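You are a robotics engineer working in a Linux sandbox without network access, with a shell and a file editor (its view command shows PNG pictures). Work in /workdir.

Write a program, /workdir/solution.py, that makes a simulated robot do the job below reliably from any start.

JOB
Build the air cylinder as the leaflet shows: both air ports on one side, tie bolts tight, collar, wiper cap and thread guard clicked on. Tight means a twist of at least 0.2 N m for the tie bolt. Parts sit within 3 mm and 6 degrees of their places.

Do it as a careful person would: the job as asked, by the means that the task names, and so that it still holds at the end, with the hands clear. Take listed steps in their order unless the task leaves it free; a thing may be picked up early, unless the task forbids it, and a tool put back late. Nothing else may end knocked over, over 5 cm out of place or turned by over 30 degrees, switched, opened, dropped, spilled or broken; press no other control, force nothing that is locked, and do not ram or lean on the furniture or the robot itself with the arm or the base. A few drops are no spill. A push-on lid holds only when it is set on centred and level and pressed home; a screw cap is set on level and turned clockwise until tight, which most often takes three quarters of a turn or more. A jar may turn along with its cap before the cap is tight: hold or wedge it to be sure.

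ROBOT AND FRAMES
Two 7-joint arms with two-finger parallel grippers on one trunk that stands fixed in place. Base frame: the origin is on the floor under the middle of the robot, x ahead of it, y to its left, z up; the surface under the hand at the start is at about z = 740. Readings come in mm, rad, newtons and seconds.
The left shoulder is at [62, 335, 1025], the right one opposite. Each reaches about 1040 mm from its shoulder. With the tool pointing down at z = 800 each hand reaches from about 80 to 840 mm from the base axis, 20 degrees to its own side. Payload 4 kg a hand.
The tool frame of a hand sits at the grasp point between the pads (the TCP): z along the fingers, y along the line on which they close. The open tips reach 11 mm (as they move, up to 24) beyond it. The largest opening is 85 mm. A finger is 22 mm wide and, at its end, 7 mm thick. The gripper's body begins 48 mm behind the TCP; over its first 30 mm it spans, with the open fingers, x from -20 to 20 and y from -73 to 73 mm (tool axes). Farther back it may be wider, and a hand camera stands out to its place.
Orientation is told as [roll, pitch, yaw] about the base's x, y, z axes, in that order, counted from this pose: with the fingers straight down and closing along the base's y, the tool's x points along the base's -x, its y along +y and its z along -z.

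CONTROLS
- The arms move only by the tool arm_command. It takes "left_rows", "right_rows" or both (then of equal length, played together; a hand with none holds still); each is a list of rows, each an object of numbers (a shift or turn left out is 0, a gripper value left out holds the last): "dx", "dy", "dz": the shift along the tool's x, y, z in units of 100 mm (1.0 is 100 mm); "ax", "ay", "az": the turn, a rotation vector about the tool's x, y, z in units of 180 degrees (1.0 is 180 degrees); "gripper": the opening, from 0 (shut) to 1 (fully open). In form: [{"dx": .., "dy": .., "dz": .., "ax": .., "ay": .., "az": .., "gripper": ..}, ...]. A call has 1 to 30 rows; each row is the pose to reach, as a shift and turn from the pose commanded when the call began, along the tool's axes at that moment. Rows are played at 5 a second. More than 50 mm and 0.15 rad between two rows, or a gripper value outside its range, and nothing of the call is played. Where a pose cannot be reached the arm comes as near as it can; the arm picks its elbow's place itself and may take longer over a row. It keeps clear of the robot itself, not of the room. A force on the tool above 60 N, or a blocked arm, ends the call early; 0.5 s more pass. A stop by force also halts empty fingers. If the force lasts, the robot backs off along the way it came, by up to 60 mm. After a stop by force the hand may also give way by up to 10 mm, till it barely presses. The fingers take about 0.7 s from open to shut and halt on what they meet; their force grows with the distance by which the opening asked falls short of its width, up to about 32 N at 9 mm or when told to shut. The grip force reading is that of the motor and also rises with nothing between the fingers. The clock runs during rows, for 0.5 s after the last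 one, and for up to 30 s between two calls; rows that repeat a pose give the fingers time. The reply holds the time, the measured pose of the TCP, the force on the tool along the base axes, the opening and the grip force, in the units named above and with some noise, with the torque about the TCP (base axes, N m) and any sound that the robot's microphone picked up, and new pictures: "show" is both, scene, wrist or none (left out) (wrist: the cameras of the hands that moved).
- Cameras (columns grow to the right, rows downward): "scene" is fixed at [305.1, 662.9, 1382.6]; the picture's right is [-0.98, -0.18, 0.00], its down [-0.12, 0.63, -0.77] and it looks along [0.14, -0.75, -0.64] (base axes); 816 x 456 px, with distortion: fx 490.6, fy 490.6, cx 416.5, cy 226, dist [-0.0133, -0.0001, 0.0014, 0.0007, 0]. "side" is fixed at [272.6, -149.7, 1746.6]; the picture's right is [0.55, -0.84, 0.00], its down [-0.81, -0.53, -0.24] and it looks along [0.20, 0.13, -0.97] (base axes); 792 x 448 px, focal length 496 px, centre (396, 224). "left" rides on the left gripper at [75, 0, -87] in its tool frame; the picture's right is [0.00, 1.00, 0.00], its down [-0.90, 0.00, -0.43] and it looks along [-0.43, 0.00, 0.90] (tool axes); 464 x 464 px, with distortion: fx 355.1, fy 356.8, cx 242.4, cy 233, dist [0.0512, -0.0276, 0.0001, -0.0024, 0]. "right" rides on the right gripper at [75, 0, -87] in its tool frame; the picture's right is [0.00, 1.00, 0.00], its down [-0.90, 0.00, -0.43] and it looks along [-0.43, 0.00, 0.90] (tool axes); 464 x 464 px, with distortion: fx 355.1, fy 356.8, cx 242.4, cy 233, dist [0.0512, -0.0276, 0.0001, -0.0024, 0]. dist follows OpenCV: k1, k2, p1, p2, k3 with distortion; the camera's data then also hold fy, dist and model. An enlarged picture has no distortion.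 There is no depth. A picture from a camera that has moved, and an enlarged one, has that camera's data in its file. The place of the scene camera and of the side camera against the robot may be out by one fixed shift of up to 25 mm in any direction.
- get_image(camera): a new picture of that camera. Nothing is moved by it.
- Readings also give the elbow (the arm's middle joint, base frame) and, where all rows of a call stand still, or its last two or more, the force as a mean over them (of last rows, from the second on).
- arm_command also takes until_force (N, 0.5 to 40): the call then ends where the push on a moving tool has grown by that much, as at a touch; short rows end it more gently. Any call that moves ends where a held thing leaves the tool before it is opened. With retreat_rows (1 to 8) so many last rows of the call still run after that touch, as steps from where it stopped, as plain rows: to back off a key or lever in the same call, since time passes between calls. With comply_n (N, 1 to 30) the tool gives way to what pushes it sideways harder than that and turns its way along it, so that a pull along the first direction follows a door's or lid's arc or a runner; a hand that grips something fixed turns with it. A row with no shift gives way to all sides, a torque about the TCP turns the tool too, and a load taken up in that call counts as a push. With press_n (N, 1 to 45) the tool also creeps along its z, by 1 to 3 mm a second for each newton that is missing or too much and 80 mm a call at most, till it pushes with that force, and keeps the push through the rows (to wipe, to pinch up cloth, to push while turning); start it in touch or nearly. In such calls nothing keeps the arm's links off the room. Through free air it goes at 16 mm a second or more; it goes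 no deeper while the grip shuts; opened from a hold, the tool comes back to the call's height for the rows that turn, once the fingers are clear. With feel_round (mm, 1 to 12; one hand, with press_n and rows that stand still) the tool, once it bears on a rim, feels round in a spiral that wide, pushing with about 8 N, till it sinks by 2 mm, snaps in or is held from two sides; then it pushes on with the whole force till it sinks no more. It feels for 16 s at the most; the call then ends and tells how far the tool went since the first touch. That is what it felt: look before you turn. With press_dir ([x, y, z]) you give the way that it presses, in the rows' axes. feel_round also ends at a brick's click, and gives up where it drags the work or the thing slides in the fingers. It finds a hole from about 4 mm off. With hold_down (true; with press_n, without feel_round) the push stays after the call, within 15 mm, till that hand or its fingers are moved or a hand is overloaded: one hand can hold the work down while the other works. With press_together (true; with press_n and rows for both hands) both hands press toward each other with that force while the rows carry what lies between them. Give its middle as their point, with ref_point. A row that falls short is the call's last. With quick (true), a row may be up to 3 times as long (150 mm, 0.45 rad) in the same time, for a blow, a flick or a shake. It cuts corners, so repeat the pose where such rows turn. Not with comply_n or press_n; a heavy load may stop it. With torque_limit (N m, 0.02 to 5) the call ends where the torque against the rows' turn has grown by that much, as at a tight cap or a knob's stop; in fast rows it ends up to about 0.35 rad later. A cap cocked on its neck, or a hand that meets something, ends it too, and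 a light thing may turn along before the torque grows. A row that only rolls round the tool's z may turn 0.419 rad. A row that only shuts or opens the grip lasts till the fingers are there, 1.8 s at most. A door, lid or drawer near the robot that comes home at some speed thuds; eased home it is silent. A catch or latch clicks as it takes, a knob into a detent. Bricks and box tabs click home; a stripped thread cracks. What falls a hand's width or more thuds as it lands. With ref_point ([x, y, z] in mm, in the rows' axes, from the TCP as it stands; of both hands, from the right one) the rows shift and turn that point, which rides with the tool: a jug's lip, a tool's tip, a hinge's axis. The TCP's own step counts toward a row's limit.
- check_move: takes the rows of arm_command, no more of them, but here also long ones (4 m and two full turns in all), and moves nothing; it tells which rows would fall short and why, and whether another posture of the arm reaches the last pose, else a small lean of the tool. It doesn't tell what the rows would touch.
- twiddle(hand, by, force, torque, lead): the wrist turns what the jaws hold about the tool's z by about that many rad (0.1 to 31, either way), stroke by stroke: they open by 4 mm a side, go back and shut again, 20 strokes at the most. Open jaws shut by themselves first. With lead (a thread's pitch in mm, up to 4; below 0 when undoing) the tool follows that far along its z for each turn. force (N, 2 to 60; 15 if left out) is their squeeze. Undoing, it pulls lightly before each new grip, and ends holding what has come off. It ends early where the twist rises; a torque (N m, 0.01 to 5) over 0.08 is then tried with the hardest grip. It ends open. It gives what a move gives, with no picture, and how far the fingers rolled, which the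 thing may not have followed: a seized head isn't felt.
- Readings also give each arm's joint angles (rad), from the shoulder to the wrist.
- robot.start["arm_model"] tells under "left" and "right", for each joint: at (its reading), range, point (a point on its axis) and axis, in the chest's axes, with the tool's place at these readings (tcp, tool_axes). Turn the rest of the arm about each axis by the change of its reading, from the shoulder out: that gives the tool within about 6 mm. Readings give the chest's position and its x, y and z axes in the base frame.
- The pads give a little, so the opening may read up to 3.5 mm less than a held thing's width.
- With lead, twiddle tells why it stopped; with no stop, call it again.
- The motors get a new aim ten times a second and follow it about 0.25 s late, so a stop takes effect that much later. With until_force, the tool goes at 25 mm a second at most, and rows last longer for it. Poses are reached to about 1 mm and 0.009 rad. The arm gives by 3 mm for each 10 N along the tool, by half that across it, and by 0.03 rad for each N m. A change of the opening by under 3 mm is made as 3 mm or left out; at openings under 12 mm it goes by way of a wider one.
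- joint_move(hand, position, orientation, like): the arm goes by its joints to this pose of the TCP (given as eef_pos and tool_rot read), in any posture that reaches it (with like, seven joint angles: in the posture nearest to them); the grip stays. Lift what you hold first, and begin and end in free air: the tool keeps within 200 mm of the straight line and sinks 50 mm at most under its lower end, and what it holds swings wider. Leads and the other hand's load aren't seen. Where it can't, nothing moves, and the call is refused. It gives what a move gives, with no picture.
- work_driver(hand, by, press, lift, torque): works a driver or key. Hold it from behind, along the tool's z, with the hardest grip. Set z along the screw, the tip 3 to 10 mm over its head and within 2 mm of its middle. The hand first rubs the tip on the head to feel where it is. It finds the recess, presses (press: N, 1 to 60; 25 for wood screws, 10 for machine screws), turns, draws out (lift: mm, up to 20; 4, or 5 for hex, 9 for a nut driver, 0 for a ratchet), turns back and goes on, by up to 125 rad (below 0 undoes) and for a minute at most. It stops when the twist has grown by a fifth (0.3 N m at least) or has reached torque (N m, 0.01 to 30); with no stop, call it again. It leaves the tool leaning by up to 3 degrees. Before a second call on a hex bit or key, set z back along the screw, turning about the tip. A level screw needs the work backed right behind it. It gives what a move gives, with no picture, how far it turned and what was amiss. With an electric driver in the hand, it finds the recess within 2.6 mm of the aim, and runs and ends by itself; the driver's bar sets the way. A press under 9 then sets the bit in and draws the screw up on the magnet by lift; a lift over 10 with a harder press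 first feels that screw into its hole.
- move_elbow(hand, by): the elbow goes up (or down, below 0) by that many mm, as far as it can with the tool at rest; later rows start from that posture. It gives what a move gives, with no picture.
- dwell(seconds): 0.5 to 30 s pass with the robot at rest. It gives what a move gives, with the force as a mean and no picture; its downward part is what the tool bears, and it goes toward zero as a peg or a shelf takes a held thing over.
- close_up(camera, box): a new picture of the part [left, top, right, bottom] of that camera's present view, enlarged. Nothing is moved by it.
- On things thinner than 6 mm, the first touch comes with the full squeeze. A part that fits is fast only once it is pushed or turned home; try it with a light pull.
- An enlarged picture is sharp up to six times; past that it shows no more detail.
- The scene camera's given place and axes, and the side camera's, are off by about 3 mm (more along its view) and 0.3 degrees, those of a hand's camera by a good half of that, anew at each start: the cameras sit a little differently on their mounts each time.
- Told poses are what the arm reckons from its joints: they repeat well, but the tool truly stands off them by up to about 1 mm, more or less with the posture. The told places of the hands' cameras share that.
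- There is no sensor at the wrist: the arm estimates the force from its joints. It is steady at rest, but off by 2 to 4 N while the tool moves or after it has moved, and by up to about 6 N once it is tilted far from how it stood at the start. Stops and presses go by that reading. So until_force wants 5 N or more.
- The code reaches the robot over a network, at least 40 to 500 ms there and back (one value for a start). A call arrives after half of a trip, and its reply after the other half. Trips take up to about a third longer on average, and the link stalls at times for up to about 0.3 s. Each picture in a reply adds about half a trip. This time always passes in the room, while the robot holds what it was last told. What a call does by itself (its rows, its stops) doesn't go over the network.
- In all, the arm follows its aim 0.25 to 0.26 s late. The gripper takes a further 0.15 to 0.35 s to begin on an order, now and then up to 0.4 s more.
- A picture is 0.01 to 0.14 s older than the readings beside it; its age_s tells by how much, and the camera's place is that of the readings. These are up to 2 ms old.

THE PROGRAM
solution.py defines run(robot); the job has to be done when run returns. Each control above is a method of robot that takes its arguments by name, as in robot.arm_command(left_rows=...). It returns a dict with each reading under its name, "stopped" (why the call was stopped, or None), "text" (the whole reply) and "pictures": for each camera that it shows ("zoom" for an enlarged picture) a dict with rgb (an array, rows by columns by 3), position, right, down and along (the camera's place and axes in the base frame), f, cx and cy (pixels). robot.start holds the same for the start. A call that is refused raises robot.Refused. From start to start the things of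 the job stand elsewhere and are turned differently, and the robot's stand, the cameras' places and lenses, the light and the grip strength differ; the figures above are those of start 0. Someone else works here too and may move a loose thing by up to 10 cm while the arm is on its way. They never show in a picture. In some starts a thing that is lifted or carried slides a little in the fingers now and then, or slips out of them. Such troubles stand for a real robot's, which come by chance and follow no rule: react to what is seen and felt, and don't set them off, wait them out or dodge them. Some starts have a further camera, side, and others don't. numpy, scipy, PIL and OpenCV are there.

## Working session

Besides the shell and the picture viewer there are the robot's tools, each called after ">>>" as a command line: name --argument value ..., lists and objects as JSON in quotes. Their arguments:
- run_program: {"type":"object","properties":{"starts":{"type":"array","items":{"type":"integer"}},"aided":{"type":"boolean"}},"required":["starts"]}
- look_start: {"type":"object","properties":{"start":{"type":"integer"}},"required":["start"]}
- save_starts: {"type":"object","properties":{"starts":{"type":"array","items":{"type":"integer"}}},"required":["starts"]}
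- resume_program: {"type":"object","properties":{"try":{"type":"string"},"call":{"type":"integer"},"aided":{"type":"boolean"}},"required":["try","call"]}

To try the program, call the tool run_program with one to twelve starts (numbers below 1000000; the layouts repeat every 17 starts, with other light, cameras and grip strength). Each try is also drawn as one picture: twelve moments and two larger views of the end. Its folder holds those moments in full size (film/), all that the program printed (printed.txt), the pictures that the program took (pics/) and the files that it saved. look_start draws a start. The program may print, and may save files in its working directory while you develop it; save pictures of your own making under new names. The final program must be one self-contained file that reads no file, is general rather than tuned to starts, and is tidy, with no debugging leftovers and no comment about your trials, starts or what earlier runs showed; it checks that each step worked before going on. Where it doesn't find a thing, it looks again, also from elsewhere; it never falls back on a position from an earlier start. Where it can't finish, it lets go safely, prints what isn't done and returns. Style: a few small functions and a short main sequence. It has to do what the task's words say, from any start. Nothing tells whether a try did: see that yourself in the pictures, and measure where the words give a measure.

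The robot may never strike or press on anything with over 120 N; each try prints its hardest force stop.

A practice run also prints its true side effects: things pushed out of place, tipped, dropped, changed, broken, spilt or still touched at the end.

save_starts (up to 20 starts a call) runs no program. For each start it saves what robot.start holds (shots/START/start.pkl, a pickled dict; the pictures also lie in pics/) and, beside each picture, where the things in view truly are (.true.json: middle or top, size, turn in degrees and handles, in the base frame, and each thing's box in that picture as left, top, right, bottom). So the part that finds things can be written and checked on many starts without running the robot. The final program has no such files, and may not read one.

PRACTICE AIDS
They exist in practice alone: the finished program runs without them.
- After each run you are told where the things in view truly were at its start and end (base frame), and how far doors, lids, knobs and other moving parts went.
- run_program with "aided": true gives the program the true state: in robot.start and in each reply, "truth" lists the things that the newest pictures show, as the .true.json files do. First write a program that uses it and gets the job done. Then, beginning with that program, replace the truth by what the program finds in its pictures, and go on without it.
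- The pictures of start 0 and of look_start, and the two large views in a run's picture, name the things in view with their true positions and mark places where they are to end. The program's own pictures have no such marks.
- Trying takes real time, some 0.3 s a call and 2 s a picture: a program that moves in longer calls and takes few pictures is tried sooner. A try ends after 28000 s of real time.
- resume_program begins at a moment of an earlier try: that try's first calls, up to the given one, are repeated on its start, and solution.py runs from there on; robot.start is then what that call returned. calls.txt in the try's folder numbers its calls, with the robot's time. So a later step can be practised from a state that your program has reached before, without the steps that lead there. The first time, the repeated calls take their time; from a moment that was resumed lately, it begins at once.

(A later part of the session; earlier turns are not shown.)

```bash
cd /workdir && cat src/e_arm.py src/g_moves.py
```

```text
# ---------------------------------------------------------------- the arms

CAMERA = np.array([75.0, 0.0, -87.0])
OPTICS = np.array([[0, 1, 0], [-0.9024, 0, -0.431], [-0.431, 0, 0.9024]])  # the camera's right, down and along
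UPPER_ARM, FOREARM, WRIST, EASY_REACH = 420.8, 314.3, 309.5, 722
OPEN = 85


def tip(opening):
    """How far the finger tips stand beyond the TCP."""
    return np.sqrt(57.15 ** 2 - (opening / 2 - 5.5) ** 2) - 32.25


def gripper(opening, end, step=np.inf, inset=0):
    """Solids of the hand in the tool frame, with the finger tips at `end`."""
    w = opening / 2
    finger = ((11, w + inset, w + 8, end - 14, end), (11, w + inset, w + 13, end - 38, end - 14), (18, w + inset, w + 30, -48, end - 36),
              (18, 42, 50 + 0.55 * w, -66, -48), (18, 42, 66 + 0.17 * w, -96, -66))
    body = ((-20, 20), (-42, 42), (-103, -48)), ((-55, -27), (-18, 18), (-121, -85)), ((65, 99), (-15, 15), (-119, -85))
    wrist = box((30, 77), (-48, 48), (-165, -140), 2 * step), np.vstack([circle(r, z) for r, z in (
        (38, -103), (38, -140), (46, -170), (46, -220), (50, -290), (50, -360))])
    return ([box((-x, x), (side * a, side * b), (low, high), step) for x, a, b, low, high in finger for side in (-1, 1)]
            + [box(*spans, step) for spans in body] + list(wrist))


class Arm:
    """An arm with its gripper and camera. `load` is the part that it holds, in the tool frame."""

    def __init__(self, robot, hand):
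        self.robot, self.hand, side = robot, hand, 1 if hand == 'left' else -1
        self.shoulder = robot.start['chest position'] + np.array([60, 330 * side, 0])
        self.rest, self.other_rest = np.array([240, 330 * side, 1120]), np.array([240, -330 * side, 1120])
        self.signs = np.array([-side, 1, side, 1, side, 1, side])
        self.lens, self.correction, self.grey = robot.start['pictures'][hand], np.zeros(6), None
        self.load, self.sounds, self.mount = None, '', LEVEL
        self.read(robot.start)
        self.mount = self.poses(self.joints[None])[1][0].T @ self.R

    def read(self, reply, aim=None):
        """Takes in a reply. `aim` is the pose that was commanded; after a stop it is the measured one."""
        self.at = np.array(reply[self.hand + '_eef_pos'])
        self.R = Rotation.from_euler('xyz', reply[self.hand + '_tool_rot']).as_matrix() @ DOWN
        self.aim = aim if aim and not reply['stopped'] else (self.at, self.R)
        self.joints, self.width = reply[self.hand + '_joint angles'] * self.signs, reply[self.hand + '_width']
        self.sounds += str(reply.get('heard', ''))
        if self.load and self.width < 1.2:
            name, self.load = self.load.name, None
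            raise Trouble(f'the {name} slipped out of the fingers')
        return reply['stopped'] or ''

    def poses(self, joints):
        """The tool poses for rows of joint angles."""
        upper = Rotation.from_euler('ZYZ', joints[:, :3])
        fore = upper * Rotation.from_euler('Y', joints[:, 3:4])
        R = (fore * Rotation.from_euler('ZYZ', joints[:, 4:])).as_matrix() @ self.mount
        return self.shoulder + UPPER_ARM * upper.apply(UP) + FOREARM * fore.apply(UP) + WRIST * R[..., 2], R

    def posture(self, at, R):
        """The joint angles, elbow up, for one tool pose or for many."""
        d = at - WRIST * R[..., 2] - self.shoulder
        elbow = np.arccos(np.clip(((d * d).sum(-1) - UPPER_ARM ** 2 - FOREARM ** 2) / (2 * UPPER_ARM * FOREARM), -1, 1))
        swing = np.arctan2(d[..., 1], d[..., 0])
        lift = np.arctan2(gap(d, 0), d[..., 2]) - np.arctan2(FOREARM * np.sin(elbow), UPPER_ARM + FOREARM * np.cos(elbow))
        fore = Rotation.from_euler('ZY', np.stack([swing, lift + elbow], -1))
        wrist = (fore.inv() * Rotation.from_matrix(R @ self.mount.T)).as_euler('ZYZ')
        return np.concatenate([np.stack([swing, lift, 0 * lift, elbow], -1), wrist], -1)

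    def strain(self, at, R):
        """Zero for a comfortable pose, more near the joints' limits, and infinite beyond them."""
        elbow, twist, bend, roll = np.moveaxis(abs(self.posture(at, R)[..., 3:]), -1, 0)
        apart = np.minimum(gap(at, self.other_rest), gap(at - WRIST * R[..., 2], self.other_rest))
        room = np.array([elbow - 0.25, 2.5 - elbow, (2.8 - twist) / 3, bend - 0.25, 1.97 - bend, (2.8 - roll) / 1.5, apart / 300 - 0.7])
        return np.where(room.min(0) > 0, 2 * np.maximum(0, 0.4 - room).sum(0), np.inf)

    def within_reach(self, at, R):
        """The orientation tipped, wrist toward the shoulder, until the arm reaches the place in it."""
        for _ in range(2):
            d = at - WRIST * R[..., 2] - self.shoulder
            axis, excess = np.cross(R[..., 2], unit(d)), np.linalg.norm(d, axis=-1) - EASY_REACH
            R = turn(axis * np.clip(excess / WRIST / (axis * axis).sum(-1), 0, 0.5)[..., None]) @ R
        return R

    def play(self, path, opening=None, **options):
        """Runs through tool poses, and returns why it stopped early, if it did."""
        for first in range(0, len(path), 30):
            rows, (start, axes) = [], self.aim
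            for at, R in path[first:first + 30]:
                shift, spin = (at - start) @ axes / 100, Rotation.from_matrix(axes.T @ R).as_rotvec() / np.pi
                rows.append(dict(zip(('dx', 'dy', 'dz', 'ax', 'ay', 'az'), [*shift.tolist(), *spin.tolist()])))
            if opening is not None:
                rows[0]['gripper'] = min(float(opening) / OPEN, 1.0)
            reply = self.robot.arm_command(**{self.hand + '_rows': rows}, **options)
            stopped = self.read(reply, None if 'press_n' in options or 'short' in reply['text'] else (at, R))
            if stopped:
                return stopped
        return ''

    def move(self, at, R=None, step=40, touch=None, opening=None):
        """Goes straight to a pose. With `touch` (N) it stops on contact, and tells whether it did."""
        R = self.aim[1] if R is None else R
        for _ in range(4):
            start, axes = self.aim
            spin = Rotation.from_matrix(R @ axes.T).as_rotvec()
            n = int(max(np.linalg.norm(at - start) / step, np.linalg.norm(spin) / 0.14)) + 1
            path = [(start + (at - start) * k / n, turn(spin * k / n) @ axes) for k in [*range(1, n + 1), n]]
            stopped = self.play(path, opening, **({'until_force': touch} if touch else {}))
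            if touch and 'force' in stopped:
                return True
            if stopped and 'held thing' not in stopped:
                raise Trouble(stopped)
            if not stopped and np.linalg.norm(at - self.at) < 7:
                return False
        raise Trouble(f'the {self.hand} hand falls short of its goal')

    def jump(self, at, R):
        """Goes to a pose by the joints."""
        stopped = self.read(self.robot.joint_move(
            hand=self.hand, position=at.tolist(), orientation=Rotation.from_matrix(R @ DOWN).as_euler('xyz').tolist(),
            like=(self.posture(at, R) * self.signs).tolist()), (at, R))
        if stopped and 'held thing' not in stopped:
            raise Trouble(stopped)
        if stopped:
            self.jump(at, R)

    def rise(self, height):
        self.move(self.aim[0] + height * UP, step=8)

    def grip(self, opening):
        self.load = None
        self.play([self.aim] * 3, opening)

    def press(self, force):
        """Pushes straight down with a steady force."""
        self.play([self.aim] * 9, press_n=force, press_dir=(-UP @ self.R).tolist())

    def held(self):
        return Part(self.load.name, self.at + self.R @ self.load.at, self.R @ self.load.Q)

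    def solids(self):
        return [self.at + solid @ self.R.T for solid in gripper(self.width, tip(self.width) + 1)[:11]]

    def picture(self):
        return View(self.robot.get_image(camera=self.hand)['pictures'][self.hand], self.correction).hide(self.solids())

    def zoom(self, points, margin):
        """An enlarged picture of these points and of so many mm round them."""
        d = ((points - self.at) @ self.R - CAMERA) @ OPTICS.T
        scale, side = self.lens['f'] / d[:, 2:].clip(20), len(self.lens['rgb']) - 1
        uv = [self.lens['cx'], self.lens['cy']] + scale * d[:, :2]
        low, high = (uv - margin * scale).min(0).clip(0, side), (uv + margin * scale).max(0).clip(0, side)
        size = int(max(side / 6, *(high - low)))
        left, top = ((low + high - size) / 2).clip(0, side - size).astype(int).tolist()
        reply = self.robot.close_up(camera=self.hand, box=[left, top, left + size, top + size])
        return View(reply['pictures']['zoom'], self.correction, self.grey).hide(self.solids())


# ---------------------------------------------------------------- moving and looking

class Cell:
    """The robot at its bench. One arm works at a time while the other one rests."""

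    def __init__(self, robot):
        self.robot, self.bench = robot, Bench()
        self.arms = Arm(robot, 'left'), Arm(robot, 'right')
        self.faults = Trouble, robot.Refused

    def change_over(self, arm):
        return 0.5 * (gap(arm.at, arm.rest) < 10)

    def park(self, but=None):
        for arm in self.arms[::-1]:
            if arm is not but and gap(arm.at, arm.rest) > 10:
                self.swing(arm, arm.rest, tool(np.pi), None if arm.load else OPEN)

    def travel(self, arm, at, R, opening=None):
        self.park(but=arm)
        self.swing(arm, at, R, opening)

    def swing(self, arm, at, R, opening):
        """Goes up, across by the joints on a path that is clear, and carefully down to a pose."""
        relief = self.bench.relief()
        points = np.vstack([cloud(OPEN, 0)[0][::3], *(arm.load.solids() if arm.load else [])])

        def route(at, R, floor, inward):
            way = way_up(arm, at, R, points, floor)
            top, tipped = way[-1]
            inside = top + inward * unit(([400, 0, 0] - top) * [1, 1, 0])
            return (way[-1:] if np.allclose(tipped, R) else way) + [(inside, tipped)] * (inward > 0)

        for floor, inward in ((CRUISE, 0), (CRUISE + 40, 0), (CRUISE + 40, 60), (CRUISE + 80, 90)):
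            for stop, tipped in route(*arm.aim, floor, inward):
                if np.linalg.norm(stop - arm.at) > 3:
                    arm.move(stop, tipped)
            *down, top = route(at, R, floor, inward)
            if relief.crowding(placed(points, *arm.poses(np.linspace(arm.joints, arm.posture(*top), 24)))).max() < 1:
                break
        arm.jump(*top)
        for pose in down[::-1] + [(at, R)]:
            if arm.move(*pose, touch=12, opening=opening):
                raise Trouble('something is in the way of the hand')


def survey(cell, shift):
    """Pictures the bench from above with both hands. Returns the names of the parts that are not found."""
    R, views = tool(np.pi, -0.445), []
    cell.park()
    for arm, places in zip(cell.arms, (((450, 180), (700, 180), (450, -80)), ((700, -100), (720, -360), (450, -350)))):
        for place in places:
            at = np.append(np.add(place, shift), 1190) - R @ CAMERA
            cell.travel(arm, at, arm.within_reach(at, R), OPEN)
            views.append(arm.picture())
        arm.grey = np.median([view.grey for view in views[-3:]], 0)
    return cell.bench.update(views)


def look(cell, arm, part, reach, play):
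    """A close look at a part: its pose, how well that fits, and the picture."""
    view = arm.zoom(part.showpiece(), reach + 4)
    view.hide(cell.bench.in_front_of(part, part.point([0, 0, part.shape.face[2]])[2]))
    view.hide(arm.held().solids() if arm.load else [])
    at, Q, score = view.fit(part.shape, part.at, part.Q, reach, play)
    return Part(part.name, at, Q), score, view


def locate_cylinder(cell, arm):
    """Measures where the cylinder stands, if the arm's camera has enough of it in sight."""
    anchor = cell.bench.anchor()
    seen, score, view = look(cell, arm, anchor, 6, (2, 2, 0.4, 0, 0, 0.03))
    if view.in_sight(anchor) > 0.3:
        if score < 0.2:
            raise Trouble('the cylinder does not stand where it stood')
        cell.bench.shift_cylinder(anchor, seen.at, seen.Q)


def calibrate(cell, arm):
    """Finds how the arm's camera truly sits on its mount, by looking at one part from four sides."""
    def plan(part):
        return [plan_look(cell, [arm], part.point([0, 0, part.shape.face[2]]), SPINS[6 * k:6 * k + 5], (0, 0.2, -0.2, -0.4),
                          np.array([0, 30, -30, 70]) + (190, 260)[k % 2]) for k in range(4)]

    def misses(x):
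        spots = []
        for picture, spot in sightings:
            told, true = View(picture), View(picture, x[:6])
            spots.append(true.eye + true.axes @ told.axes.T @ (spot - told.eye) - x[6:])
        return np.r_[np.ravel(spots) / 0.2, x[:3] / 2, x[3:6] / 0.25, (x[8] - part.point(mark)[2]) / 0.5]

    parts = [p for p in cell.bench.built + cell.bench.loose if p.name in ('base', 'head', 'piston disc', 'guide ring', 'magnet ring')]
    part = min(parts, key=lambda p: max(gap(p.at, arm.shoulder), 560) + 150 * (not p.shape.plate))
    mark, sightings, arm.correction = [0, 0, part.shape.face[2]], [], np.zeros(6)
    for cost, _, at, R in plan(part):
        if np.isfinite(cost):
            cell.travel(arm, at, R, OPEN)
            seen, score, view = look(cell, arm, part, 9, (3, 3, 3, 0.003, 0.003, 0.05))
            if score < 0.2:
                raise Trouble(f'the {part.name} is not where it was')
            sightings.append((view.told, seen.point(mark)))
    if len(sightings) < 3:
        raise Trouble(f'the {part.name} cannot be seen from enough sides')
    arm.correction = least_squares(misses, np.r_[np.zeros(6), sightings[0][1]]).x[:6]


def measure_load(arm):
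    """Measures how the held part sits in the fingers."""
    part, shape = arm.held(), arm.load.shape
    soft = RECIPES[part.name].tips < 2 and not RECIPES[part.name].wall and arm.width < 1.7 * shape.radius
    squash = arm.R @ np.diag([1, (arm.width / 2 + 0.4) / shape.radius if soft else 1, 1]) @ arm.R.T
    view = arm.zoom(part.showpiece(), 8)
    at, Q, score = view.fit(shape, part.at, squash @ part.Q, 4, (1.5, 1, 1.5, 0.015, 0.05, 0.015), 4.5, arm.R)
    Q = np.linalg.solve(squash, Q) if soft else Q
    Q = Rotation.from_matrix(Q).as_matrix()
    if part.name == 'tie bolt':
        knob = at + 154 * Q[:, 2]
        view = arm.zoom(knob + np.outer([-154, -134], part.Q[:, 2]), 14)
        foot = view.search(shape, knob - 154 * part.Q[:, 2], part.Q, 10, pivot=154)[0]
        Q = turn(np.cross(part.Q[:, 2], unit(knob - foot))) @ part.Q
        at = knob - 154 * Q[:, 2]
    if score < 0.15:
        raise Trouble(f'the {part.name} is not seen in the fingers')
    arm.load = Part(part.name, (at - arm.at) @ arm.R, arm.R.T @ Q)


def pick(cell, part, plan):
    """Looks at a part once more from close by, grips it and lifts it."""
    arm, recipe, lift = plan.arm, RECIPES[part.name], clearing(part) * UP
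    at, R = tool_pose(plan.grasp, part)
    cell.travel(arm, at + lift, R, spread(part.name))
    play = (2, 2, 0.3, 0, 0, 0.05 * bool(part.shape.plate)) if tilt(part.Q) < 0.01 else (2, 2, 1, 0.04, 0.04, 0.04)
    seen, score, view = look(cell, arm, part, 8, play)
    if score * colour_match(view, seen) < 0.12:
        raise Trouble(f'the {part.name} is not where it was')
    part.at, part.Q = seen.at, seen.Q
    at, R = tool_pose(plan.grasp, part)
    arm.move(at + lift - 10 * UP, R)
    if arm.move(at, step=4, touch=6) and arm.at[2] > at[2] + 2.5:
        raise Trouble(f'the fingers do not get down round the {part.name}')
    arm.grip(recipe.squeeze)
    if abs(arm.width - recipe.width) > 2.5 + 0.06 * recipe.width:
        arm.grip(spread(part.name))
        raise Trouble(f'the fingers missed the {part.name}')
    (cell.bench.loose if part in cell.bench.loose else cell.bench.built).remove(part)
    arm.load = Part(part.name, (part.at - arm.at) @ arm.R, arm.R.T @ part.Q)
    arm.move(at + 20 * UP, step=5)
    arm.move(at + lift, step=15)


def put(cell, plan, goal, entry, recipe):
    """Lowers the held part from the height `entry` to the pose that `goal()` gives, and lets go of it."""
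    arm, name = plan.arm, plan.arm.load.name

    def pose(height):
        return tool_pose(arm.load, goal().raised(height - goal().at[2]), plan.spin)

    cell.travel(arm, *pose(entry + 12))
    for nudge in ((0, 0), (0, 0), (1.5, 0), (-1.5, 0), (0, 1.5), (0, -1.5)):
        measure_load(arm)
        if cell.bench.flush_with(goal()):
            locate_cylinder(cell, arm)
        aim, aside = goal().at[2] + recipe.aim + plan.rise, np.append(nudge, 0)
        at, R = pose(max(entry, aim) + 5)
        arm.move(at + aside, R, step=15)
        arm.move(pose(aim)[0] + aside, step=3, touch=6)
        if arm.held().at[2] < aim + recipe.slop + plan.rise / 2:
            break
        arm.move(pose(entry + 12)[0] + aside, step=8)
    else:
        raise Trouble(f'the {name} does not go in')
    if recipe.clicks and not recipe.drop:
        arm.press(25)
    arm.grip(spread(name))
    arm.rise(25)


def set_aside(cell, part, plan, goal):
    """Carries a part to another place on the table."""
    pick(cell, part, plan)
    put(cell, plan, lambda: goal, goal.at[2], replace(RECIPES[part.name], aim=-3, slop=8, drop=0, clicks=False))
    (cell.bench.built if part.name == 'base' else cell.bench.loose).append(goal)


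def put_down(cell, arm):
    """Sets the held part on a clear place of the table."""
    part = arm.held()
    part.Q = rz(heading(part.Q)) if tilt(part.Q) < 0.5 else part.Q
    recipe = replace(RECIPES[part.name], aim=-3, slop=10, drop=0, clicks=False)
    hand, spins, relief = cloud(spread(part.name), recipe.width), np.array([rz(a) for a in SPINS]), cell.bench.relief()
    options = [(cost + effort(arm, relief, *tool_pose(arm.load, goal.raised(2), spins), hand, 12, arm.load), goal)
               for cost, goal in free_spots(cell, part, part.Q)]
    costs, goal = min(options, key=lambda t: t[0].min())
    goal.Q = goal.Q @ spins[costs.argmin()]
    at, R = tool_pose(arm.load, goal)
    cell.travel(arm, at + 25 * UP, R)
    arm.move(at - 4 * UP, step=3, touch=6)
    arm.grip(spread(part.name))
    (cell.bench.built if part.name == 'base' else cell.bench.loose).append(goal)
```

```bash
cd /workdir && cat src/f_plan.py src/h_job.py
```

```text
# ---------------------------------------------------------------- planning

@dataclass(frozen=True)
class Recipe:
    """How a part is held and set in. Heights count from its underside."""
    width: float            # between the pads while it is held
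    tips: float = 1         # height of the finger tips
    aim: float = 0          # how far above its seat it is brought before it is let go
    slop: float = 2         # how much higher than that it may come to rest
    drop: float = 0         # how far it may be left to slide down the rod
    squeeze: float = 0      # the opening that is asked for to hold it
    wall: float = 0         # how far off its middle it is held
    lean: float = 0.6       # the most that the hand may lean
    sides: tuple = ()       # heights at which it may also be held from the side
    clicks: bool = False


RECIPES = {
    'base': Recipe(80, 15, lean=0.45),
    'barrel seal': Recipe(4, 0.5, aim=3, slop=8, wall=26.75, lean=0.15),
    'bumper ring': Recipe(31, aim=6.5, squeeze=31, lean=0.45),
    'piston rod': Recipe(16, 131, aim=-2, slop=4.5, sides=(110, 85)),
    'piston seal': Recipe(48.8, drop=100),
    'guide ring': Recipe(48.8, drop=100),
    'magnet ring': Recipe(47, drop=100),
    'piston disc': Recipe(48.3, drop=100),
    'collar': Recipe(28, aim=2, drop=100, clicks=True),
    'barrel': Recipe(57, 85, drop=20, sides=(70,)),
    'stepped seal': Recipe(26.4, 1.5, aim=5.5, drop=4, lean=0.45),
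    'head': Recipe(34, 28, aim=-2, slop=5, lean=0.45),
    'tie bolt': Recipe(24.6, 149, aim=-2, slop=12, sides=(154,)),
    'guide bush': Recipe(23.2, 18, aim=-2, slop=4.5, sides=(22,)),
    'wiper cap': Recipe(32.4, 2, aim=5, slop=6, clicks=True),
    'thread guard': Recipe(19, 4, aim=8, slop=7, clicks=True),
}
CRUISE = 960  # things are carried above this height
SPINS = np.radians(np.arange(0, 360, 15))


def spread(name):
    """The opening with which a part is approached and let go."""
    recipe = RECIPES[name]
    return 20 if recipe.wall else min(OPEN, max(recipe.width, 2 * SHAPES[name].face[1] * (recipe.tips < 2)) + 14)


@lru_cache(None)
def cloud(opening, width):
    """Points on the hand, and for each the clearance that it should keep below itself."""
    P = np.vstack(gripper(opening, tip(width), 8, 3))
    return P, 0.15 * (tip(width) - P[:, 2])


def upright_grasp(name, lean, tips, width, wall=0):
    """A part in the frame of a hand that leans over it, with the fingers' lowest corner at height `tips`."""
    R = tool(0, lean)
    contact, corner = R @ [6 * np.sign(lean), -wall, tip(width)], R @ [11 * np.sign(lean), 0, tip(width)]
    return Part(name, np.array([*contact[:2], corner[2] - tips]) @ R, R.T)


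def grasps(name):
    recipe = RECIPES[name]
    found = [upright_grasp(name, lean, recipe.tips, recipe.width, recipe.wall)
             for lean in (0, 0.07, -0.07, 0.15, -0.15, 0.3, -0.3, 0.45, -0.45, 0.6, -0.6) if abs(lean) <= recipe.lean]
    for height, lean, side in product(recipe.sides, (0.8, 1.05, 1.3, 1.57, 1.85, 2.1), (-1, 1)):
        R = tool(0, side * lean)
        found.append(Part(name, np.array([0, 0, tip(recipe.width) - 7]) - height * UP @ R, R.T))
    return found


def tool_pose(grasp, part, spin=LEVEL):
    """Where the tool is while it has this grasp on the part, for one spin about the part's axis or for many."""
    R = part.Q @ spin @ grasp.Q.T
    return part.at - R @ grasp.at, R


def placed(points, at, R):
    return at[..., None, :] + points @ np.swapaxes(R, -1, -2)


def way_up(arm, at, R, points, floor):
    """Poses that take the points straight up above `floor`, tipped where the arm's reach ends."""
    height = np.maximum(floor - placed(points, at, R)[..., 2].min(-1), 0)[..., None]
    return [(at + share * height * UP, arm.within_reach(at + share * height * UP, R)) for share in (0.25, 0.5, 0.75, 1)]


def effort(arm, relief, at, R, hand, lift=0, load=None):
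    """The cost of working at each of these tool poses, of rising from it by `lift`, and of the way on up."""
    cost = 1.5 * np.arccos(np.clip(-R[:, 2, 2], -1, 1)) + arm.strain(at, R) + arm.strain(at + lift * UP, R)
    k = np.isfinite(cost)
    if k.any():
        points = np.vstack([hand[0][::2], *(load.solids() if load else [])])
        way = way_up(arm, (at + lift * UP)[k], R[k], points, CRUISE)
        crowding = relief.crowding(placed(hand[0], at[k], R[k]), hand[1])
        for stop, tipped in way:
            angle = np.linalg.norm(tipped[..., 2] - R[k, :, 2], axis=1)
            if angle.max() > 0.01:
                crowding = np.maximum(crowding, np.where(angle > 0.01, relief.crowding(placed(points, stop, tipped)), 0))
        cost[k] += crowding + angle + arm.strain(stop, tipped) / 2
    return cost


def clearing(part):
    """How far above the grasp the hand looks at a part, which is also how far it first lifts it."""
    return max(50, part.shape.height - RECIPES[part.name].tips + 25) if tilt(part.Q) < 0.2 else 70


@dataclass
class Plan:
    cost: float
    arm: Arm = None
    grasp: Part = None
    spin: np.ndarray = None  # about the part's axis, between its pose in the grasp and its goal
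    rise: float = 0          # how far above its aim the part is let go, for the hand to stay off the rod


def plan_carry(cell, part, goal, entry, recipe):
    """The cheapest way to carry a part to `goal`, coming down from the height `entry`."""
    bench, hand = cell.bench, cloud(spread(part.name), recipe.width)
    spins = np.array([rz(a) for a in ((0, np.pi) if part.name == 'base' else SPINS)])
    around, beside = bench.relief([part]), bench.relief([part] + bench.flush_with(goal))
    best, aim = Plan(np.inf), goal.raised(max(recipe.aim, 0))
    for arm, grasp in product(cell.arms, grasps(part.name)):
        take = effort(arm, around, *tool_pose(grasp, part, spins), hand, clearing(part), grasp)
        if take.min() >= best.cost:
            continue
        at, R = tool_pose(grasp, aim, spins)
        rises = beside.rises(placed(hand[0][hand[0][:, 2] < -47], at, R)).clip(0)[..., None] * bool(recipe.drop)
        rise, clear = rises[3], np.minimum(rises[-1], rises[3] + 20)
        put = effort(arm, beside, at + clear * UP, R, hand, np.maximum(entry + 12 - aim.at[2] - clear, 0), grasp)
        put += np.where(rise > recipe.drop, np.inf, 0.01 * rise)[:, 0]
        i, j = [(take + put).argmin()] * 2 if part.shape.plate else (take.argmin(), put.argmin())
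        cost = take[i] + put[j] + cell.change_over(arm)
        if cost < best.cost:
            best = Plan(cost, arm, Part(part.name, grasp.at, grasp.Q @ spins[i].T), spins[j] @ spins[i].T, rise[j, 0])
    return best


def plan_look(cell, arms, target, yaws, leans, distances):
    """The cost, the arm and the tool pose of the best view of a point."""
    choices = list(product(yaws, leans, distances))
    R = np.array([tool(yaw, lean) for yaw, lean, _ in choices])
    at = np.array([target - Rk @ (CAMERA + distance * OPTICS[2]) for Rk, (_, _, distance) in zip(R, choices)])
    liking = np.array([abs(lean - leans[0]) * 5 + abs(distance - distances[0]) / 80 for _, lean, distance in choices])
    relief, eyes = cell.bench.relief(), at + R @ CAMERA
    in_way = Relief(cell.bench.beside(target)).rises(np.linspace(target, eyes, 40, axis=1)[:, 8:])[5] > 0
    costs = np.array([effort(arm, relief, at, R, cloud(OPEN, OPEN)) + liking + 4 * in_way + cell.change_over(arm) for arm in arms])
    i, k = np.unravel_index(costs.argmin(), costs.shape)
    return costs[i, k], arms[i], at[k], R[k]


def remoteness(cell, places):
    """How far beyond the comfortable reach of both arms these places lie."""
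    near, far = np.sort([gap(places, arm.shoulder) for arm in cell.arms], 0)
    return np.maximum(0, far - 620) + 3 * np.maximum(0, near - 610)


def free_spots(cell, part, Q):
    """Clear places on the table for a part in this orientation, the best first, with their costs."""
    places, relief, r = cell.bench.free_places(), cell.bench.relief([part]), 0.7 * part.shape.radius
    outline = np.vstack([box((-r, r), (-r, r), (0, part.shape.height), 14), *part.shape.hulls]) @ Q.T
    room = relief.room(places[:, None] + outline).min(1)
    costs = np.where(room > 8, 60 / room.clip(1, 70) + remoteness(cell, places) / 15 + gap(places, [450, 0, 0]) / 300, np.inf)
    spots, underside = [], (np.vstack(part.shape.hulls) @ Q.T)[:, 2].min()
    while len(spots) < 3 and np.isfinite(costs.min()):
        k = costs.argmin()
        spots.append((costs[k], Part(part.name, places[k] - underside * UP, Q)))
        costs[gap(places, places[k]) < 50] = np.inf
    return spots


def plan_aside(cell, part):
    """The cheapest way to carry a part to a clear place, and that place. A lying part may be turned round."""
    recipe, options = replace(RECIPES[part.name], aim=0, drop=0), [(np.inf, Plan(np.inf), None)]
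    for k in range(4 if tilt(part.Q) > 0.2 else 1):
        for cost, goal in free_spots(cell, part, rz(k * np.pi / 2) @ part.Q):
            plan = plan_carry(cell, part, goal.raised(1), TABLE, recipe)
            options.append((cost + plan.cost + 3 * goal.Q[0, 2], plan, goal))
    return min(options, key=lambda t: t[0])[1:]


# ---------------------------------------------------------------- the job

# The steps of the leaflet: each part, and where it sits above the underside of the base.
STACK = (('barrel seal', 34), ('bumper ring', 40), ('piston rod', 24), ('piston seal', 53), ('guide ring', 62),
         ('magnet ring', 72), ('piston seal', 80), ('piston disc', 89), ('collar', 98), ('barrel', 38), ('stepped seal', 128),
         ('head', 131))
TOP = (('guide bush', 152), ('wiper cap', 169), ('thread guard', 184))
CROSSWISE = (0, 2, 1, 3)  # the corners of the head, in the order in which their bolts are worked on
BOLT_START = 30           # the height of a bolt's tip where its thread takes
RUN_DOWN = 33.5           # how far a bolt turns until it is about to bear on the head
TIGHT = 0.32              # N m
ATTEMPTS = 6
SHIFTS = ((0, 0), (-50, 60), (20, -50))


def seat(bench, name, height, corner=None):
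    """The pose that a part is to have on the cylinder."""
    anchor = bench.anchor()
    place = np.zeros(3) if corner is None else rz(corner * np.pi / 2) @ HOLE
    return Part(name, np.append(anchor.point(place)[:2], bench.base.at[2] + height), anchor.Q)


def inspect(cell, goal):
    """Looks for a part on the cylinder, at or above the pose that `goal()` gives. None if it is not there."""
    face = [0, 0, goal().shape.face[2]]
    _, arm, at, R = plan_look(cell, cell.arms, goal().point(face), SPINS, (0.3, 0.15, 0.45, 0), (200, 240, 280, 330))
    cell.travel(arm, at, R, OPEN)
    locate_cylinder(cell, arm)
    view = arm.zoom(np.vstack([goal().showpiece(), goal().raised(40).showpiece()]), 6)
    view.hide(cell.bench.in_front_of(None, goal().point(face)[2]))
    score, part = max((judge(view, goal().raised(h), 0.7) for h in np.arange(-3, 45, 1.5)), key=lambda t: t[0])
    if score > 0.12:
        return Part(part.name, *view.fit(part.shape, part.at, part.Q, 1, (0.4, 0.4, 2, 0.03, 0.03, 0.03))[:2])


def seated(part, goal):
    twist = abs(heading(part.Q @ goal.Q.T)) if part.shape.plate else 0
    return abs(part.at[2] - goal.at[2]) < 2.5 and tilt(part.Q) < 0.08 and twist < 0.022


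def press_home(cell, part):
    """Pushes a part down with the tips of the fingers, which straddle the rod."""
    opening, top = 2 * part.shape.face[0] + 2.3, part.shape.height
    hand, spins = cloud(opening + 10, opening), np.array([rz(a) for a in SPINS])
    relief, options = cell.bench.relief(cell.bench.flush_with(part)), []
    for arm, lean in product(cell.arms, (0, 0.3, -0.3, 0.56, -0.56, 0.7, -0.7)):
        R = spins @ tool(0, lean)
        at = part.at + top * UP - R @ [11 * np.sign(lean), 0, tip(opening)]
        costs = effort(arm, relief, at, R, hand, 25) + cell.change_over(arm)
        options.append((costs.min(), arm, at[costs.argmin()], R[costs.argmin()]))
    cost, arm, at, R = min(options, key=lambda t: t[0])
    if np.isfinite(cost):
        cell.travel(arm, at + 25 * UP, R, opening + 11)
        arm.grip(opening)
        arm.move(at - 12 * UP, step=3, touch=6)
        arm.press(25)
        arm.rise(25)


def fetch(cell, goal):
    """Carries a loose part of the right kind to the cylinder, by way of a place on the table if one arm can't."""
    bench, name = cell.bench, goal().name
    entry = max(s[:, 2].max() for part in bench.built for s in part.solids())
    if name == 'tie bolt':
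        entry = bench.anchor().at[2] + bench.anchor().shape.plate

    def best():
        options = [(plan_carry(cell, part, goal(), entry, RECIPES[name]), part) for part in bench.loose if part.name == name]
        return min(options, key=lambda t: t[0].cost, default=(Plan(np.inf), None))

    plan, part = best()
    if part and plan.cost > 8:
        detour, spot = plan_aside(cell, part)
        if detour.cost < plan.cost - 6:
            set_aside(cell, part, detour, spot)
            plan, part = best()
    if plan.arm is None:
        raise Trouble(f'no arm can bring the {name} to the cylinder' if part else f'the {name} is not found')
    pick(cell, part, plan)
    put(cell, plan, goal, entry, RECIPES[name])


def mount(cell, again, name, height, corner=None):
    """Sets one part in its place and checks that it sits there."""
    def goal():
        return seat(cell.bench, name, height, corner)

    def unclicked():
        return RECIPES[name].clicks and not any('snap' in arm.sounds for arm in cell.arms)

    part = inspect(cell, goal) if again else None
    if part is None:
        for arm in cell.arms:
            arm.sounds = ''
        fetch(cell, goal)
        part = inspect(cell, goal)
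    if part and (unclicked() or part.at[2] > goal().at[2] + 2.5) and name != 'tie bolt':
        press_home(cell, part)
        part = inspect(cell, goal)
    if part is None:
        raise Trouble(f'the {name} is not seen on the cylinder')
    if not seated(part, goal()) or unclicked():
        raise Trouble(f'the {name} is not home')
    cell.bench.built.append(Part(name, goal().at, rz(heading(part.Q))))


def screw(cell, bolt, angle):
    """Turns a bolt clockwise by `angle`, or until it is tight. Returns how far it went and whether it is tight."""
    grasp, spins = upright_grasp('tie bolt', 0, 151, 24.6), np.array([rz(a) for a in SPINS])
    at, R = tool_pose(grasp, bolt, spins)
    relief = cell.bench.relief([bolt] + cell.bench.flush_with(bolt))
    costs = np.array([effort(arm, relief, at, R, cloud(38, 24.6), 30) + arm.strain(at, rz(1.3) @ R) + arm.strain(at, rz(-1.3) @ R)
                      + cell.change_over(arm) for arm in cell.arms])
    i, k = np.unravel_index(costs.argmin(), costs.shape)
    arm = cell.arms[i]
    cell.travel(arm, at[k] + 30 * UP, R[k], 38)
    locate_cylinder(cell, arm)
    if arm.move(tool_pose(grasp, bolt)[0], step=4, touch=6):
        raise Trouble('the fingers do not get down round the knob')
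    turned, stopped = 0, ''
    while angle - turned > 0.2 and not stopped:
        reply = cell.robot.twiddle(hand=arm.hand, by=float(min(angle - turned, 31)), force=25, torque=TIGHT, lead=1)
        turned, stopped = turned + reply['fingers rolled'], arm.read(reply)
        bolt.at = bolt.at - reply['fingers rolled'] / (2 * np.pi) * UP
    arm.rise(25)
    return turned, 'torque' in stopped


def tighten(cell, again):
    """Runs the bolts down, then goes round them crosswise until none of them gives any more."""
    bolts = [part for part in cell.bench.built if part.name == 'tie bolt']
    for bolt in bolts:
        left = RUN_DOWN - (cell.bench.base.at[2] + BOLT_START - bolt.at[2]) * 2 * np.pi
        if left > 1:
            screw(cell, bolt, left)
    for _ in range(8):
        results = [screw(cell, bolt, 2.5) for bolt in bolts]
        if all(tight and turned < 1 for turned, tight in results):
            return
    raise Trouble('the bolts do not get tight')


def get_ready(cell, again):
    """Finds the parts, calibrates the cameras, and brings the base within reach of both arms if it is far off."""
    missing = True
    for shift in SHIFTS:
        missing = missing and survey(cell, shift)
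    if missing:
        raise Trouble('not found: ' + ', '.join(missing))
    for arm in cell.arms[::-1]:
        if not arm.correction.any():
            calibrate(cell, arm)
    base = cell.bench.base
    if remoteness(cell, base.at) > 80:
        plan, spot = plan_aside(cell, base)
        if plan.arm and remoteness(cell, spot.at) < remoteness(cell, base.at) - 50:
            set_aside(cell, base, plan, spot)


def persist(cell, task, *args):
    """Carries out a task. After a trouble it empties the hand, looks the bench over, and tries again."""
    for attempt in range(ATTEMPTS):
        try:
            for arm in cell.arms:
                if arm.load:
                    put_down(cell, arm)
            if attempt and task is not get_ready:
                survey(cell, SHIFTS[(attempt - 1) % 3])
            return task(cell, attempt > 0, *args)
        except cell.faults as fault:
            print(f'Trouble: {fault}')
    raise Trouble('it went wrong too often')


def leave(cell):
    """Lets go of whatever is held, and takes the hands clear."""
    try:
        for arm in cell.arms:
            if arm.load:
                put_down(cell, arm)
        cell.park()
    except cell.faults as fault:
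        print(f'The hands could not be parked: {fault}')


def run(robot):
    cell = Cell(robot)
    steps = [('find the parts', get_ready)]
    steps += [(f'mount the {name}', mount, name, height) for name, height in STACK]
    steps += [(f'set in tie bolt {k + 1}', mount, 'tie bolt', BOLT_START, corner) for k, corner in enumerate(CROSSWISE)]
    steps += [('tighten the tie bolts', tighten)]
    steps += [(f'mount the {name}', mount, name, height) for name, height in TOP]
    try:
        while steps:
            persist(cell, *steps[0][1:])
            steps.pop(0)
        print('The cylinder is assembled.')
    except Trouble:
        print('Not done: ' + '; '.join(step[0] for step in steps))
    leave(cell)
```

```bash
cd /workdir && grep -n "" runs/028_start34/log.txt | sed -n '62,100p' | cut -c1-240; cat dev.py build.py; ls runs/028_start34 runs/028_start34/pics | head -60
```

```text
62:  #50 arm_c l t139.2 n3  p[446.7, 93.8, 971.1] F[0.5, 0.7, 0.5] w85.3
63:  #51 joint l t144.4 n0  p[454.7, 131.0, 970.7] F[-1.4, -2.4, 2.1] w85.3
64:  #52 arm_c l t149.8 n4 until_force=12 p[454.4, 130.8, 858.3] F[-0.7, -1.1, 0.8] w85.3
65:  #53 close_up left
66:    fit base [446.73 129.6  739.25] moved [-0.46 -0.87 -0.75] rot [   0.1   -0.1 -179.2] score 0.84 col 0.96 vis 1.00
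67:  #54 arm_c l t151.9 n4  p[454.1, 130.7, 970.6] F[-0.7, -1.4, 0.4] w85.3
68:  #55 joint l t157.2 n0  p[447.4, 167.2, 970.7] F[-1.8, -0.8, 0.3] w85.3
69:  #56 arm_c l t160.1 n3 until_force=12 p[447.2, 167.4, 920.9] F[-0.9, -0.2, 1.6] w85.3
70:  #57 close_up left
71:    fit base [446.73 127.68 739.64] moved [-0.46 -2.79 -0.36] rot [   0.     0.1 -179.2] score 0.68 col 1.00 vis 1.00
72:<< cal [ 0.99 -0.85 -0.88 -0.17  0.01  0.  ]
73:==== step 1 mount ('barrel seal', 34) call 57 t 160.1 real 82
74:>> pick barrel seal [563.95 -38.95 753.7 ] left cost 0.3 lean 0.0 rise 0
75:  #58 arm_c l t162.4 n3  p[447.2, 167.6, 971.0] F[-0.3, 1.5, 1.0] w85.3
76:  #59 joint l t174.7 n0  p[550.3, -15.2, 970.3] F[-0.3, 0.8, 2.2] w85.3
77:  #60 arm_c l t181.3 n5 until_force=12 p[550.2, -15.8, 828.4] F[-0.4, 2.1, 2.4] w20.0
78:  #61 close_up left
79:    fit barrel seal [565.51 -40.12 753.33] moved [ 1.56 -1.18 -0.37] rot [ 0.  0. -0.] score 0.64 col 0.45 vis 0.89
80:  #62 arm_c l t182.9 n2  p[552.5, -17.2, 818.3] F[1.0, 1.6, 0.7] w20.0
81:  #63 arm_c l t186.0 n12 until_force=6 p[551.8, -17.1, 778.5] F[1.7, 1.2, 0.5] w20.0
82:  #64 arm_c l t188.3 n3  p[552.2, -17.6, 781.0] F[2.2, 0.4, 1.1] w0.0 STOP stopped in row 3 (left hand): the held thing left the tool; the comman
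83:  #65 arm_c l t190.0 n3  p[552.1, -17.6, 780.9] F[2.2, -0.2, 0.8] w20.0
84:!! Trouble: the fingers missed the barrel seal
85:>> survey 
86:  #66 arm_c l t192.1 n6  p[552.3, -17.2, 971.0] F[1.2, 1.2, -1.2] w20.0
87:  #67 joint l t198.8 n0  p[240.2, 330.1, 1119.9] F[1.2, -0.1, 2.1] w20.0
88:  #68 arm_c l t201.0 n2 until_force=12 p[240.1, 330.1, 1119.9] F[0.9, -0.2, 1.8] w85.3
89:  #69 joint l t204.0 n0  p[419.7, 179.8, 1079.0] F[-3.0, -0.4, 1.6] w85.3
90:  #70 arm_c l t205.1 n2 until_force=12 p[419.6, 180.3, 1079.0] F[-3.3, -0.3, 1.4] w85.3
91:  #71 get_image left
92:  #72 joint l t208.2 n0  p[670.0, 179.7, 1079.5] F[-0.6, 1.4, 2.0] w85.3
93:  #73 arm_c l t209.4 n2 until_force=12 p[669.9, 179.7, 1079.4] F[-0.5, 1.5, 1.8] w85.3
94:  #74 get_image left
95:  #75 joint l t213.1 n0  p[419.2, -79.8, 1079.3] F[-0.8, 1.6, 2.4] w85.3
96:  #76 arm_c l t214.2 n2 until_force=12 p[419.7, -80.3, 1079.1] F[-1.6, 2.1, 2.4] w85.3
97:  #77 get_image left
98:  #78 joint l t218.9 n0  p[239.7, 329.6, 1120.4] F[-0.1, -0.2, 2.3] w85.3
99:  #79 arm_c l t220.0 n2 until_force=12 p[240.0, 329.7, 1120.4] F[0.0, 0.0, 2.2] w85.3
100:  #80 joint r t223.3 n0  p[670.5, -99.6, 1079.2] F[0.9, -0.2, -1.8] w85.3


# ================= development only
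import time as _time, pickle as _pickle, base64 as _b64, traceback as _tb, os as _os
np.set_printoptions(precision=2, suppress=True, linewidth=250)
_LOG = open('log.txt', 'w'); _S = dict(calls=0, t=0, depth=0)
def log(*a): print(*a, file=_LOG, flush=True)
def _deg(Q): return np.degrees([-Q[1, 2], Q[0, 2], heading(Q)]).round(1)
class _Robot:
    def __init__(s, r): s.r = r; s.start = r.start; s.Refused = r.Refused
    def __getattr__(s, name):
        def call(**kw):
            _S['calls'] += 1
            try: r = getattr(s.r, name)(**kw)
            except s.r.Refused as e:
                log(f"  #{_S['calls']} {name} REFUSED {e}"); raise
            _S['t'] = r.get('t', _S['t']); h = kw.get('hand') or kw.get('camera') or ('left' if 'left_rows' in kw else 'right')
            if name in ('close_up', 'get_image'): log(f"  #{_S['calls']} {name} {h}")
            else:
                extra = ' '.join(f'{k}={kw[k]}' for k in ('until_force', 'press_n', 'by') if k in kw)
                log(f"  #{_S['calls']} {name[:5]} {h[0]} t{r['t']} n{len(kw.get(h + '_rows', []))} {extra} p{r[h + '_eef_pos']} F{r[h + '_force']} w{r[h + '_width']}",
                    *([f"rolled {r['fingers rolled']}"] if 'fingers rolled' in r else []), *(['STOP ' + r['stopped'][:70]] if r['stopped'] else []), *([f"HEARD {r['heard']}"] if r.get('heard') else []))
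            return r
        return call
_read = Arm.read
def _read2(self, reply, aim=None):
    old = getattr(self, 'aim', None)
    try: return _read(self, reply, aim)
    finally:
        if aim and old and not reply['stopped']: _S.setdefault('errs', []).append((np.linalg.norm(aim[0] - old[0]), *(self.at - aim[0]), *Rotation.from_matrix(self.R @ aim[1].T).as_rotvec()))
        if 'short' in reply['text']: log('   TEXT', [l for l in reply['text'].split('\n') if 'short' in l])
Arm.read = _read2
_fit = View.fit
def _fit2(self, shape, at, Q, *a, **k):
    r = _fit(self, shape, at, Q, *a, **k); name = [n for n in SHAPES if SHAPES[n] is shape][0]; p = Part(name, r[0], r[1])
    try: extra = f'col {colour_match(self, p):.2f} vis {self.in_sight(p):.2f}'
    except Exception: extra = ''
    log(f"    fit {name} {r[0]} moved {r[0] - at} rot {_deg(r[1])} score {r[2]:.2f} {extra}")
    _S.setdefault('fits', []).append((_S['calls'], name, at, Q, r[0], r[1], r[2], self.eye, self.axes, self.grey, np.packbits(self.hidden)))
    return r
View.fit = _fit2
def _wrap(name, show):
    f = globals()[name]
    def g(*a, **k):
        log(f'>> {name}', show(*a, **k)); r = f(*a, **k)
        if name in ('inspect',): log(f'<< {name}', r and (r.at - a[1]().at, _deg(r.Q @ a[1]().Q.T)))
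        if name in ('survey',):
            log('<< survey missing', r, 'rack', a[0].bench.rack[0], '; '.join(f'{p.name} {p.at.round()} {tilt(p.Q):.2f}' for p in a[0].bench.built + a[0].bench.loose))
        if name == 'calibrate': log('<< cal', a[1].correction)
        if name == 'measure_load': log('<< load', a[0].load.at, 'world tilt', _deg(a[0].held().Q))
        if name == 'screw': log('<< screw', r)
        return r
    globals()[name] = g
def _lean(plan, part): return round(float(np.arccos(-tool_pose(plan.grasp, part)[1][2, 2])), 2)
_wrap('pick', lambda c, part, plan: f'{part.name} {part.at} {plan.arm.hand} cost {plan.cost:.1f} lean {_lean(plan, part)} rise {plan.rise:.0f}')
_wrap('put', lambda c, plan, goal, entry, r: f'goal {goal().at} entry {entry:.0f}')
for _n in ('inspect', 'survey', 'calibrate', 'measure_load', 'screw', 'press_home', 'put_down', 'set_aside'): _wrap(_n, lambda *a, **k: '')
_persist = persist
def _dump(cell):
    b = cell.bench; P = lambda L: [(p.name, p.at.tolist(), p.Q.tolist()) for p in L]
    return dict(rack=[x.tolist() for x in b.rack], leaflet=[x.tolist() for x in b.leaflet], loose=P(b.loose), built=P(b.built),
                arms=[(a.correction.tolist(), a.grey.tolist(), a.mount.tolist(), {k: a.lens[k] for k in ('f', 'cx', 'cy')}) for a in cell.arms])
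def persist(cell, task, *args):
    _S['step'] = _S.get('step', -1) + 1
    if RESUME and _S['step'] < RESUME['step']: return
    if RESUME and _S['step'] == RESUME['step']:
        b = cell.bench; P = lambda L: [Part(n, np.array(a), np.array(Q)) for n, a, Q in L]
        b.rack, b.leaflet = [tuple(map(np.array, RESUME[k])) for k in ('rack', 'leaflet')]; b.loose, b.built = P(RESUME['loose']), P(RESUME['built'])
        for a, (c, g, m, l) in zip(cell.arms, RESUME['arms']): a.correction, a.grey, a.mount = np.array(c), np.array(g), np.array(m)
    log(f"==== step {_S['step']} {task.__name__} {args} call {_S['calls']} t {_S['t']} real {_time.time() - _S['t0']:.0f}")
    if cell.bench.rack: _S.setdefault('states', {})[_S['step']] = dict(_dump(cell), step=_S['step'], call=_S['calls'])
    if _S['step'] > LAST: raise Trouble('stop')
    if task is tighten and SKIP: return
    return _persist(cell, task, *args)
_print = print
def print(*a, **k):
    if 'file' not in k: log('!!', *a); _print(f"[{_S.get('step')}#{_S['calls']}]", str(a[0])[:90])
    else: _print(*a, **k)
_run = run
def run(robot):
    _S['t0'] = _time.time()
    if RESUME:
        _S['calls'] = RESUME['call']
        robot.start['pictures'] = {h: dict(RESUME['arms'][i][3], rgb=np.zeros((464, 464, 3))) for i, h in enumerate(('left', 'right'))}
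    try: _run(_Robot(robot))
    except Exception:
        log(_tb.format_exc()); _print(_tb.format_exc()[-500:])
    _pickle.dump({k: _S.get(k) for k in ('fits', 'states', 'errs')}, open('dev.pkl', 'wb'))
    _print('t', _S['t'], 'real', round(_time.time() - _S['t0']), 'calls', _S['calls'])
# usage: build.py [final] [skip] [last=N] [resume=runs/dir:step]
import sys,glob,pickle
a=dict((x.split('=')+[1])[:2] for x in sys.argv[1:])
s=''.join(open(f).read() for f in sorted(glob.glob('/workdir/src/*.py')))
if 'final' not in a:
    res=None
    if 'resume' in a:
        d,k=a['resume'].split(':'); res=pickle.load(open(d+'/dev.pkl','rb'))['states'][int(k)]; print('resume at call',res['call'])
    s+=f"\n\nSKIP={'skip' in a}; LAST={a.get('last',99)}; RESUME={res!r}\n"+open('/workdir/dev.py').read()
    if 'extra' in a: s+=open(a['extra']).read()
compile(s,'solution.py','exec'); open('/workdir/solution.py','w').write(s); print(len(s.split('\n')),'lines')
runs/028_start34:
calls.txt
dev.pkl
film
film.png
log.txt
pics
printed.txt
solution.py

runs/028_start34/pics:
000_left.json
000_left.png
000_right.json
000_right.png
000_scene.json
000_scene.png
000_side.json
000_side.png
010_left.json
010_left.png
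013_left.json
013_left.png
017_left.json
017_left.png
024_right.json
024_right.png
027_right.json
027_right.png
031_right.json
031_right.png
036_zoom.json
036_zoom.png
041_zoom.json
041_zoom.png
047_zoom.json
047_zoom.png
052_zoom.json
052_zoom.png
061_zoom.json
061_zoom.png
067_zoom.json
067_zoom.png
072_zoom.json
072_zoom.png
077_zoom.json
077_zoom.png
082_zoom.json
082_zoom.png
094_left.json
094_left.png
098_left.json
098_left.png
101_left.json
101_left.png
107_right.json
107_right.png
110_right.json
110_right.png
113_right.json
```

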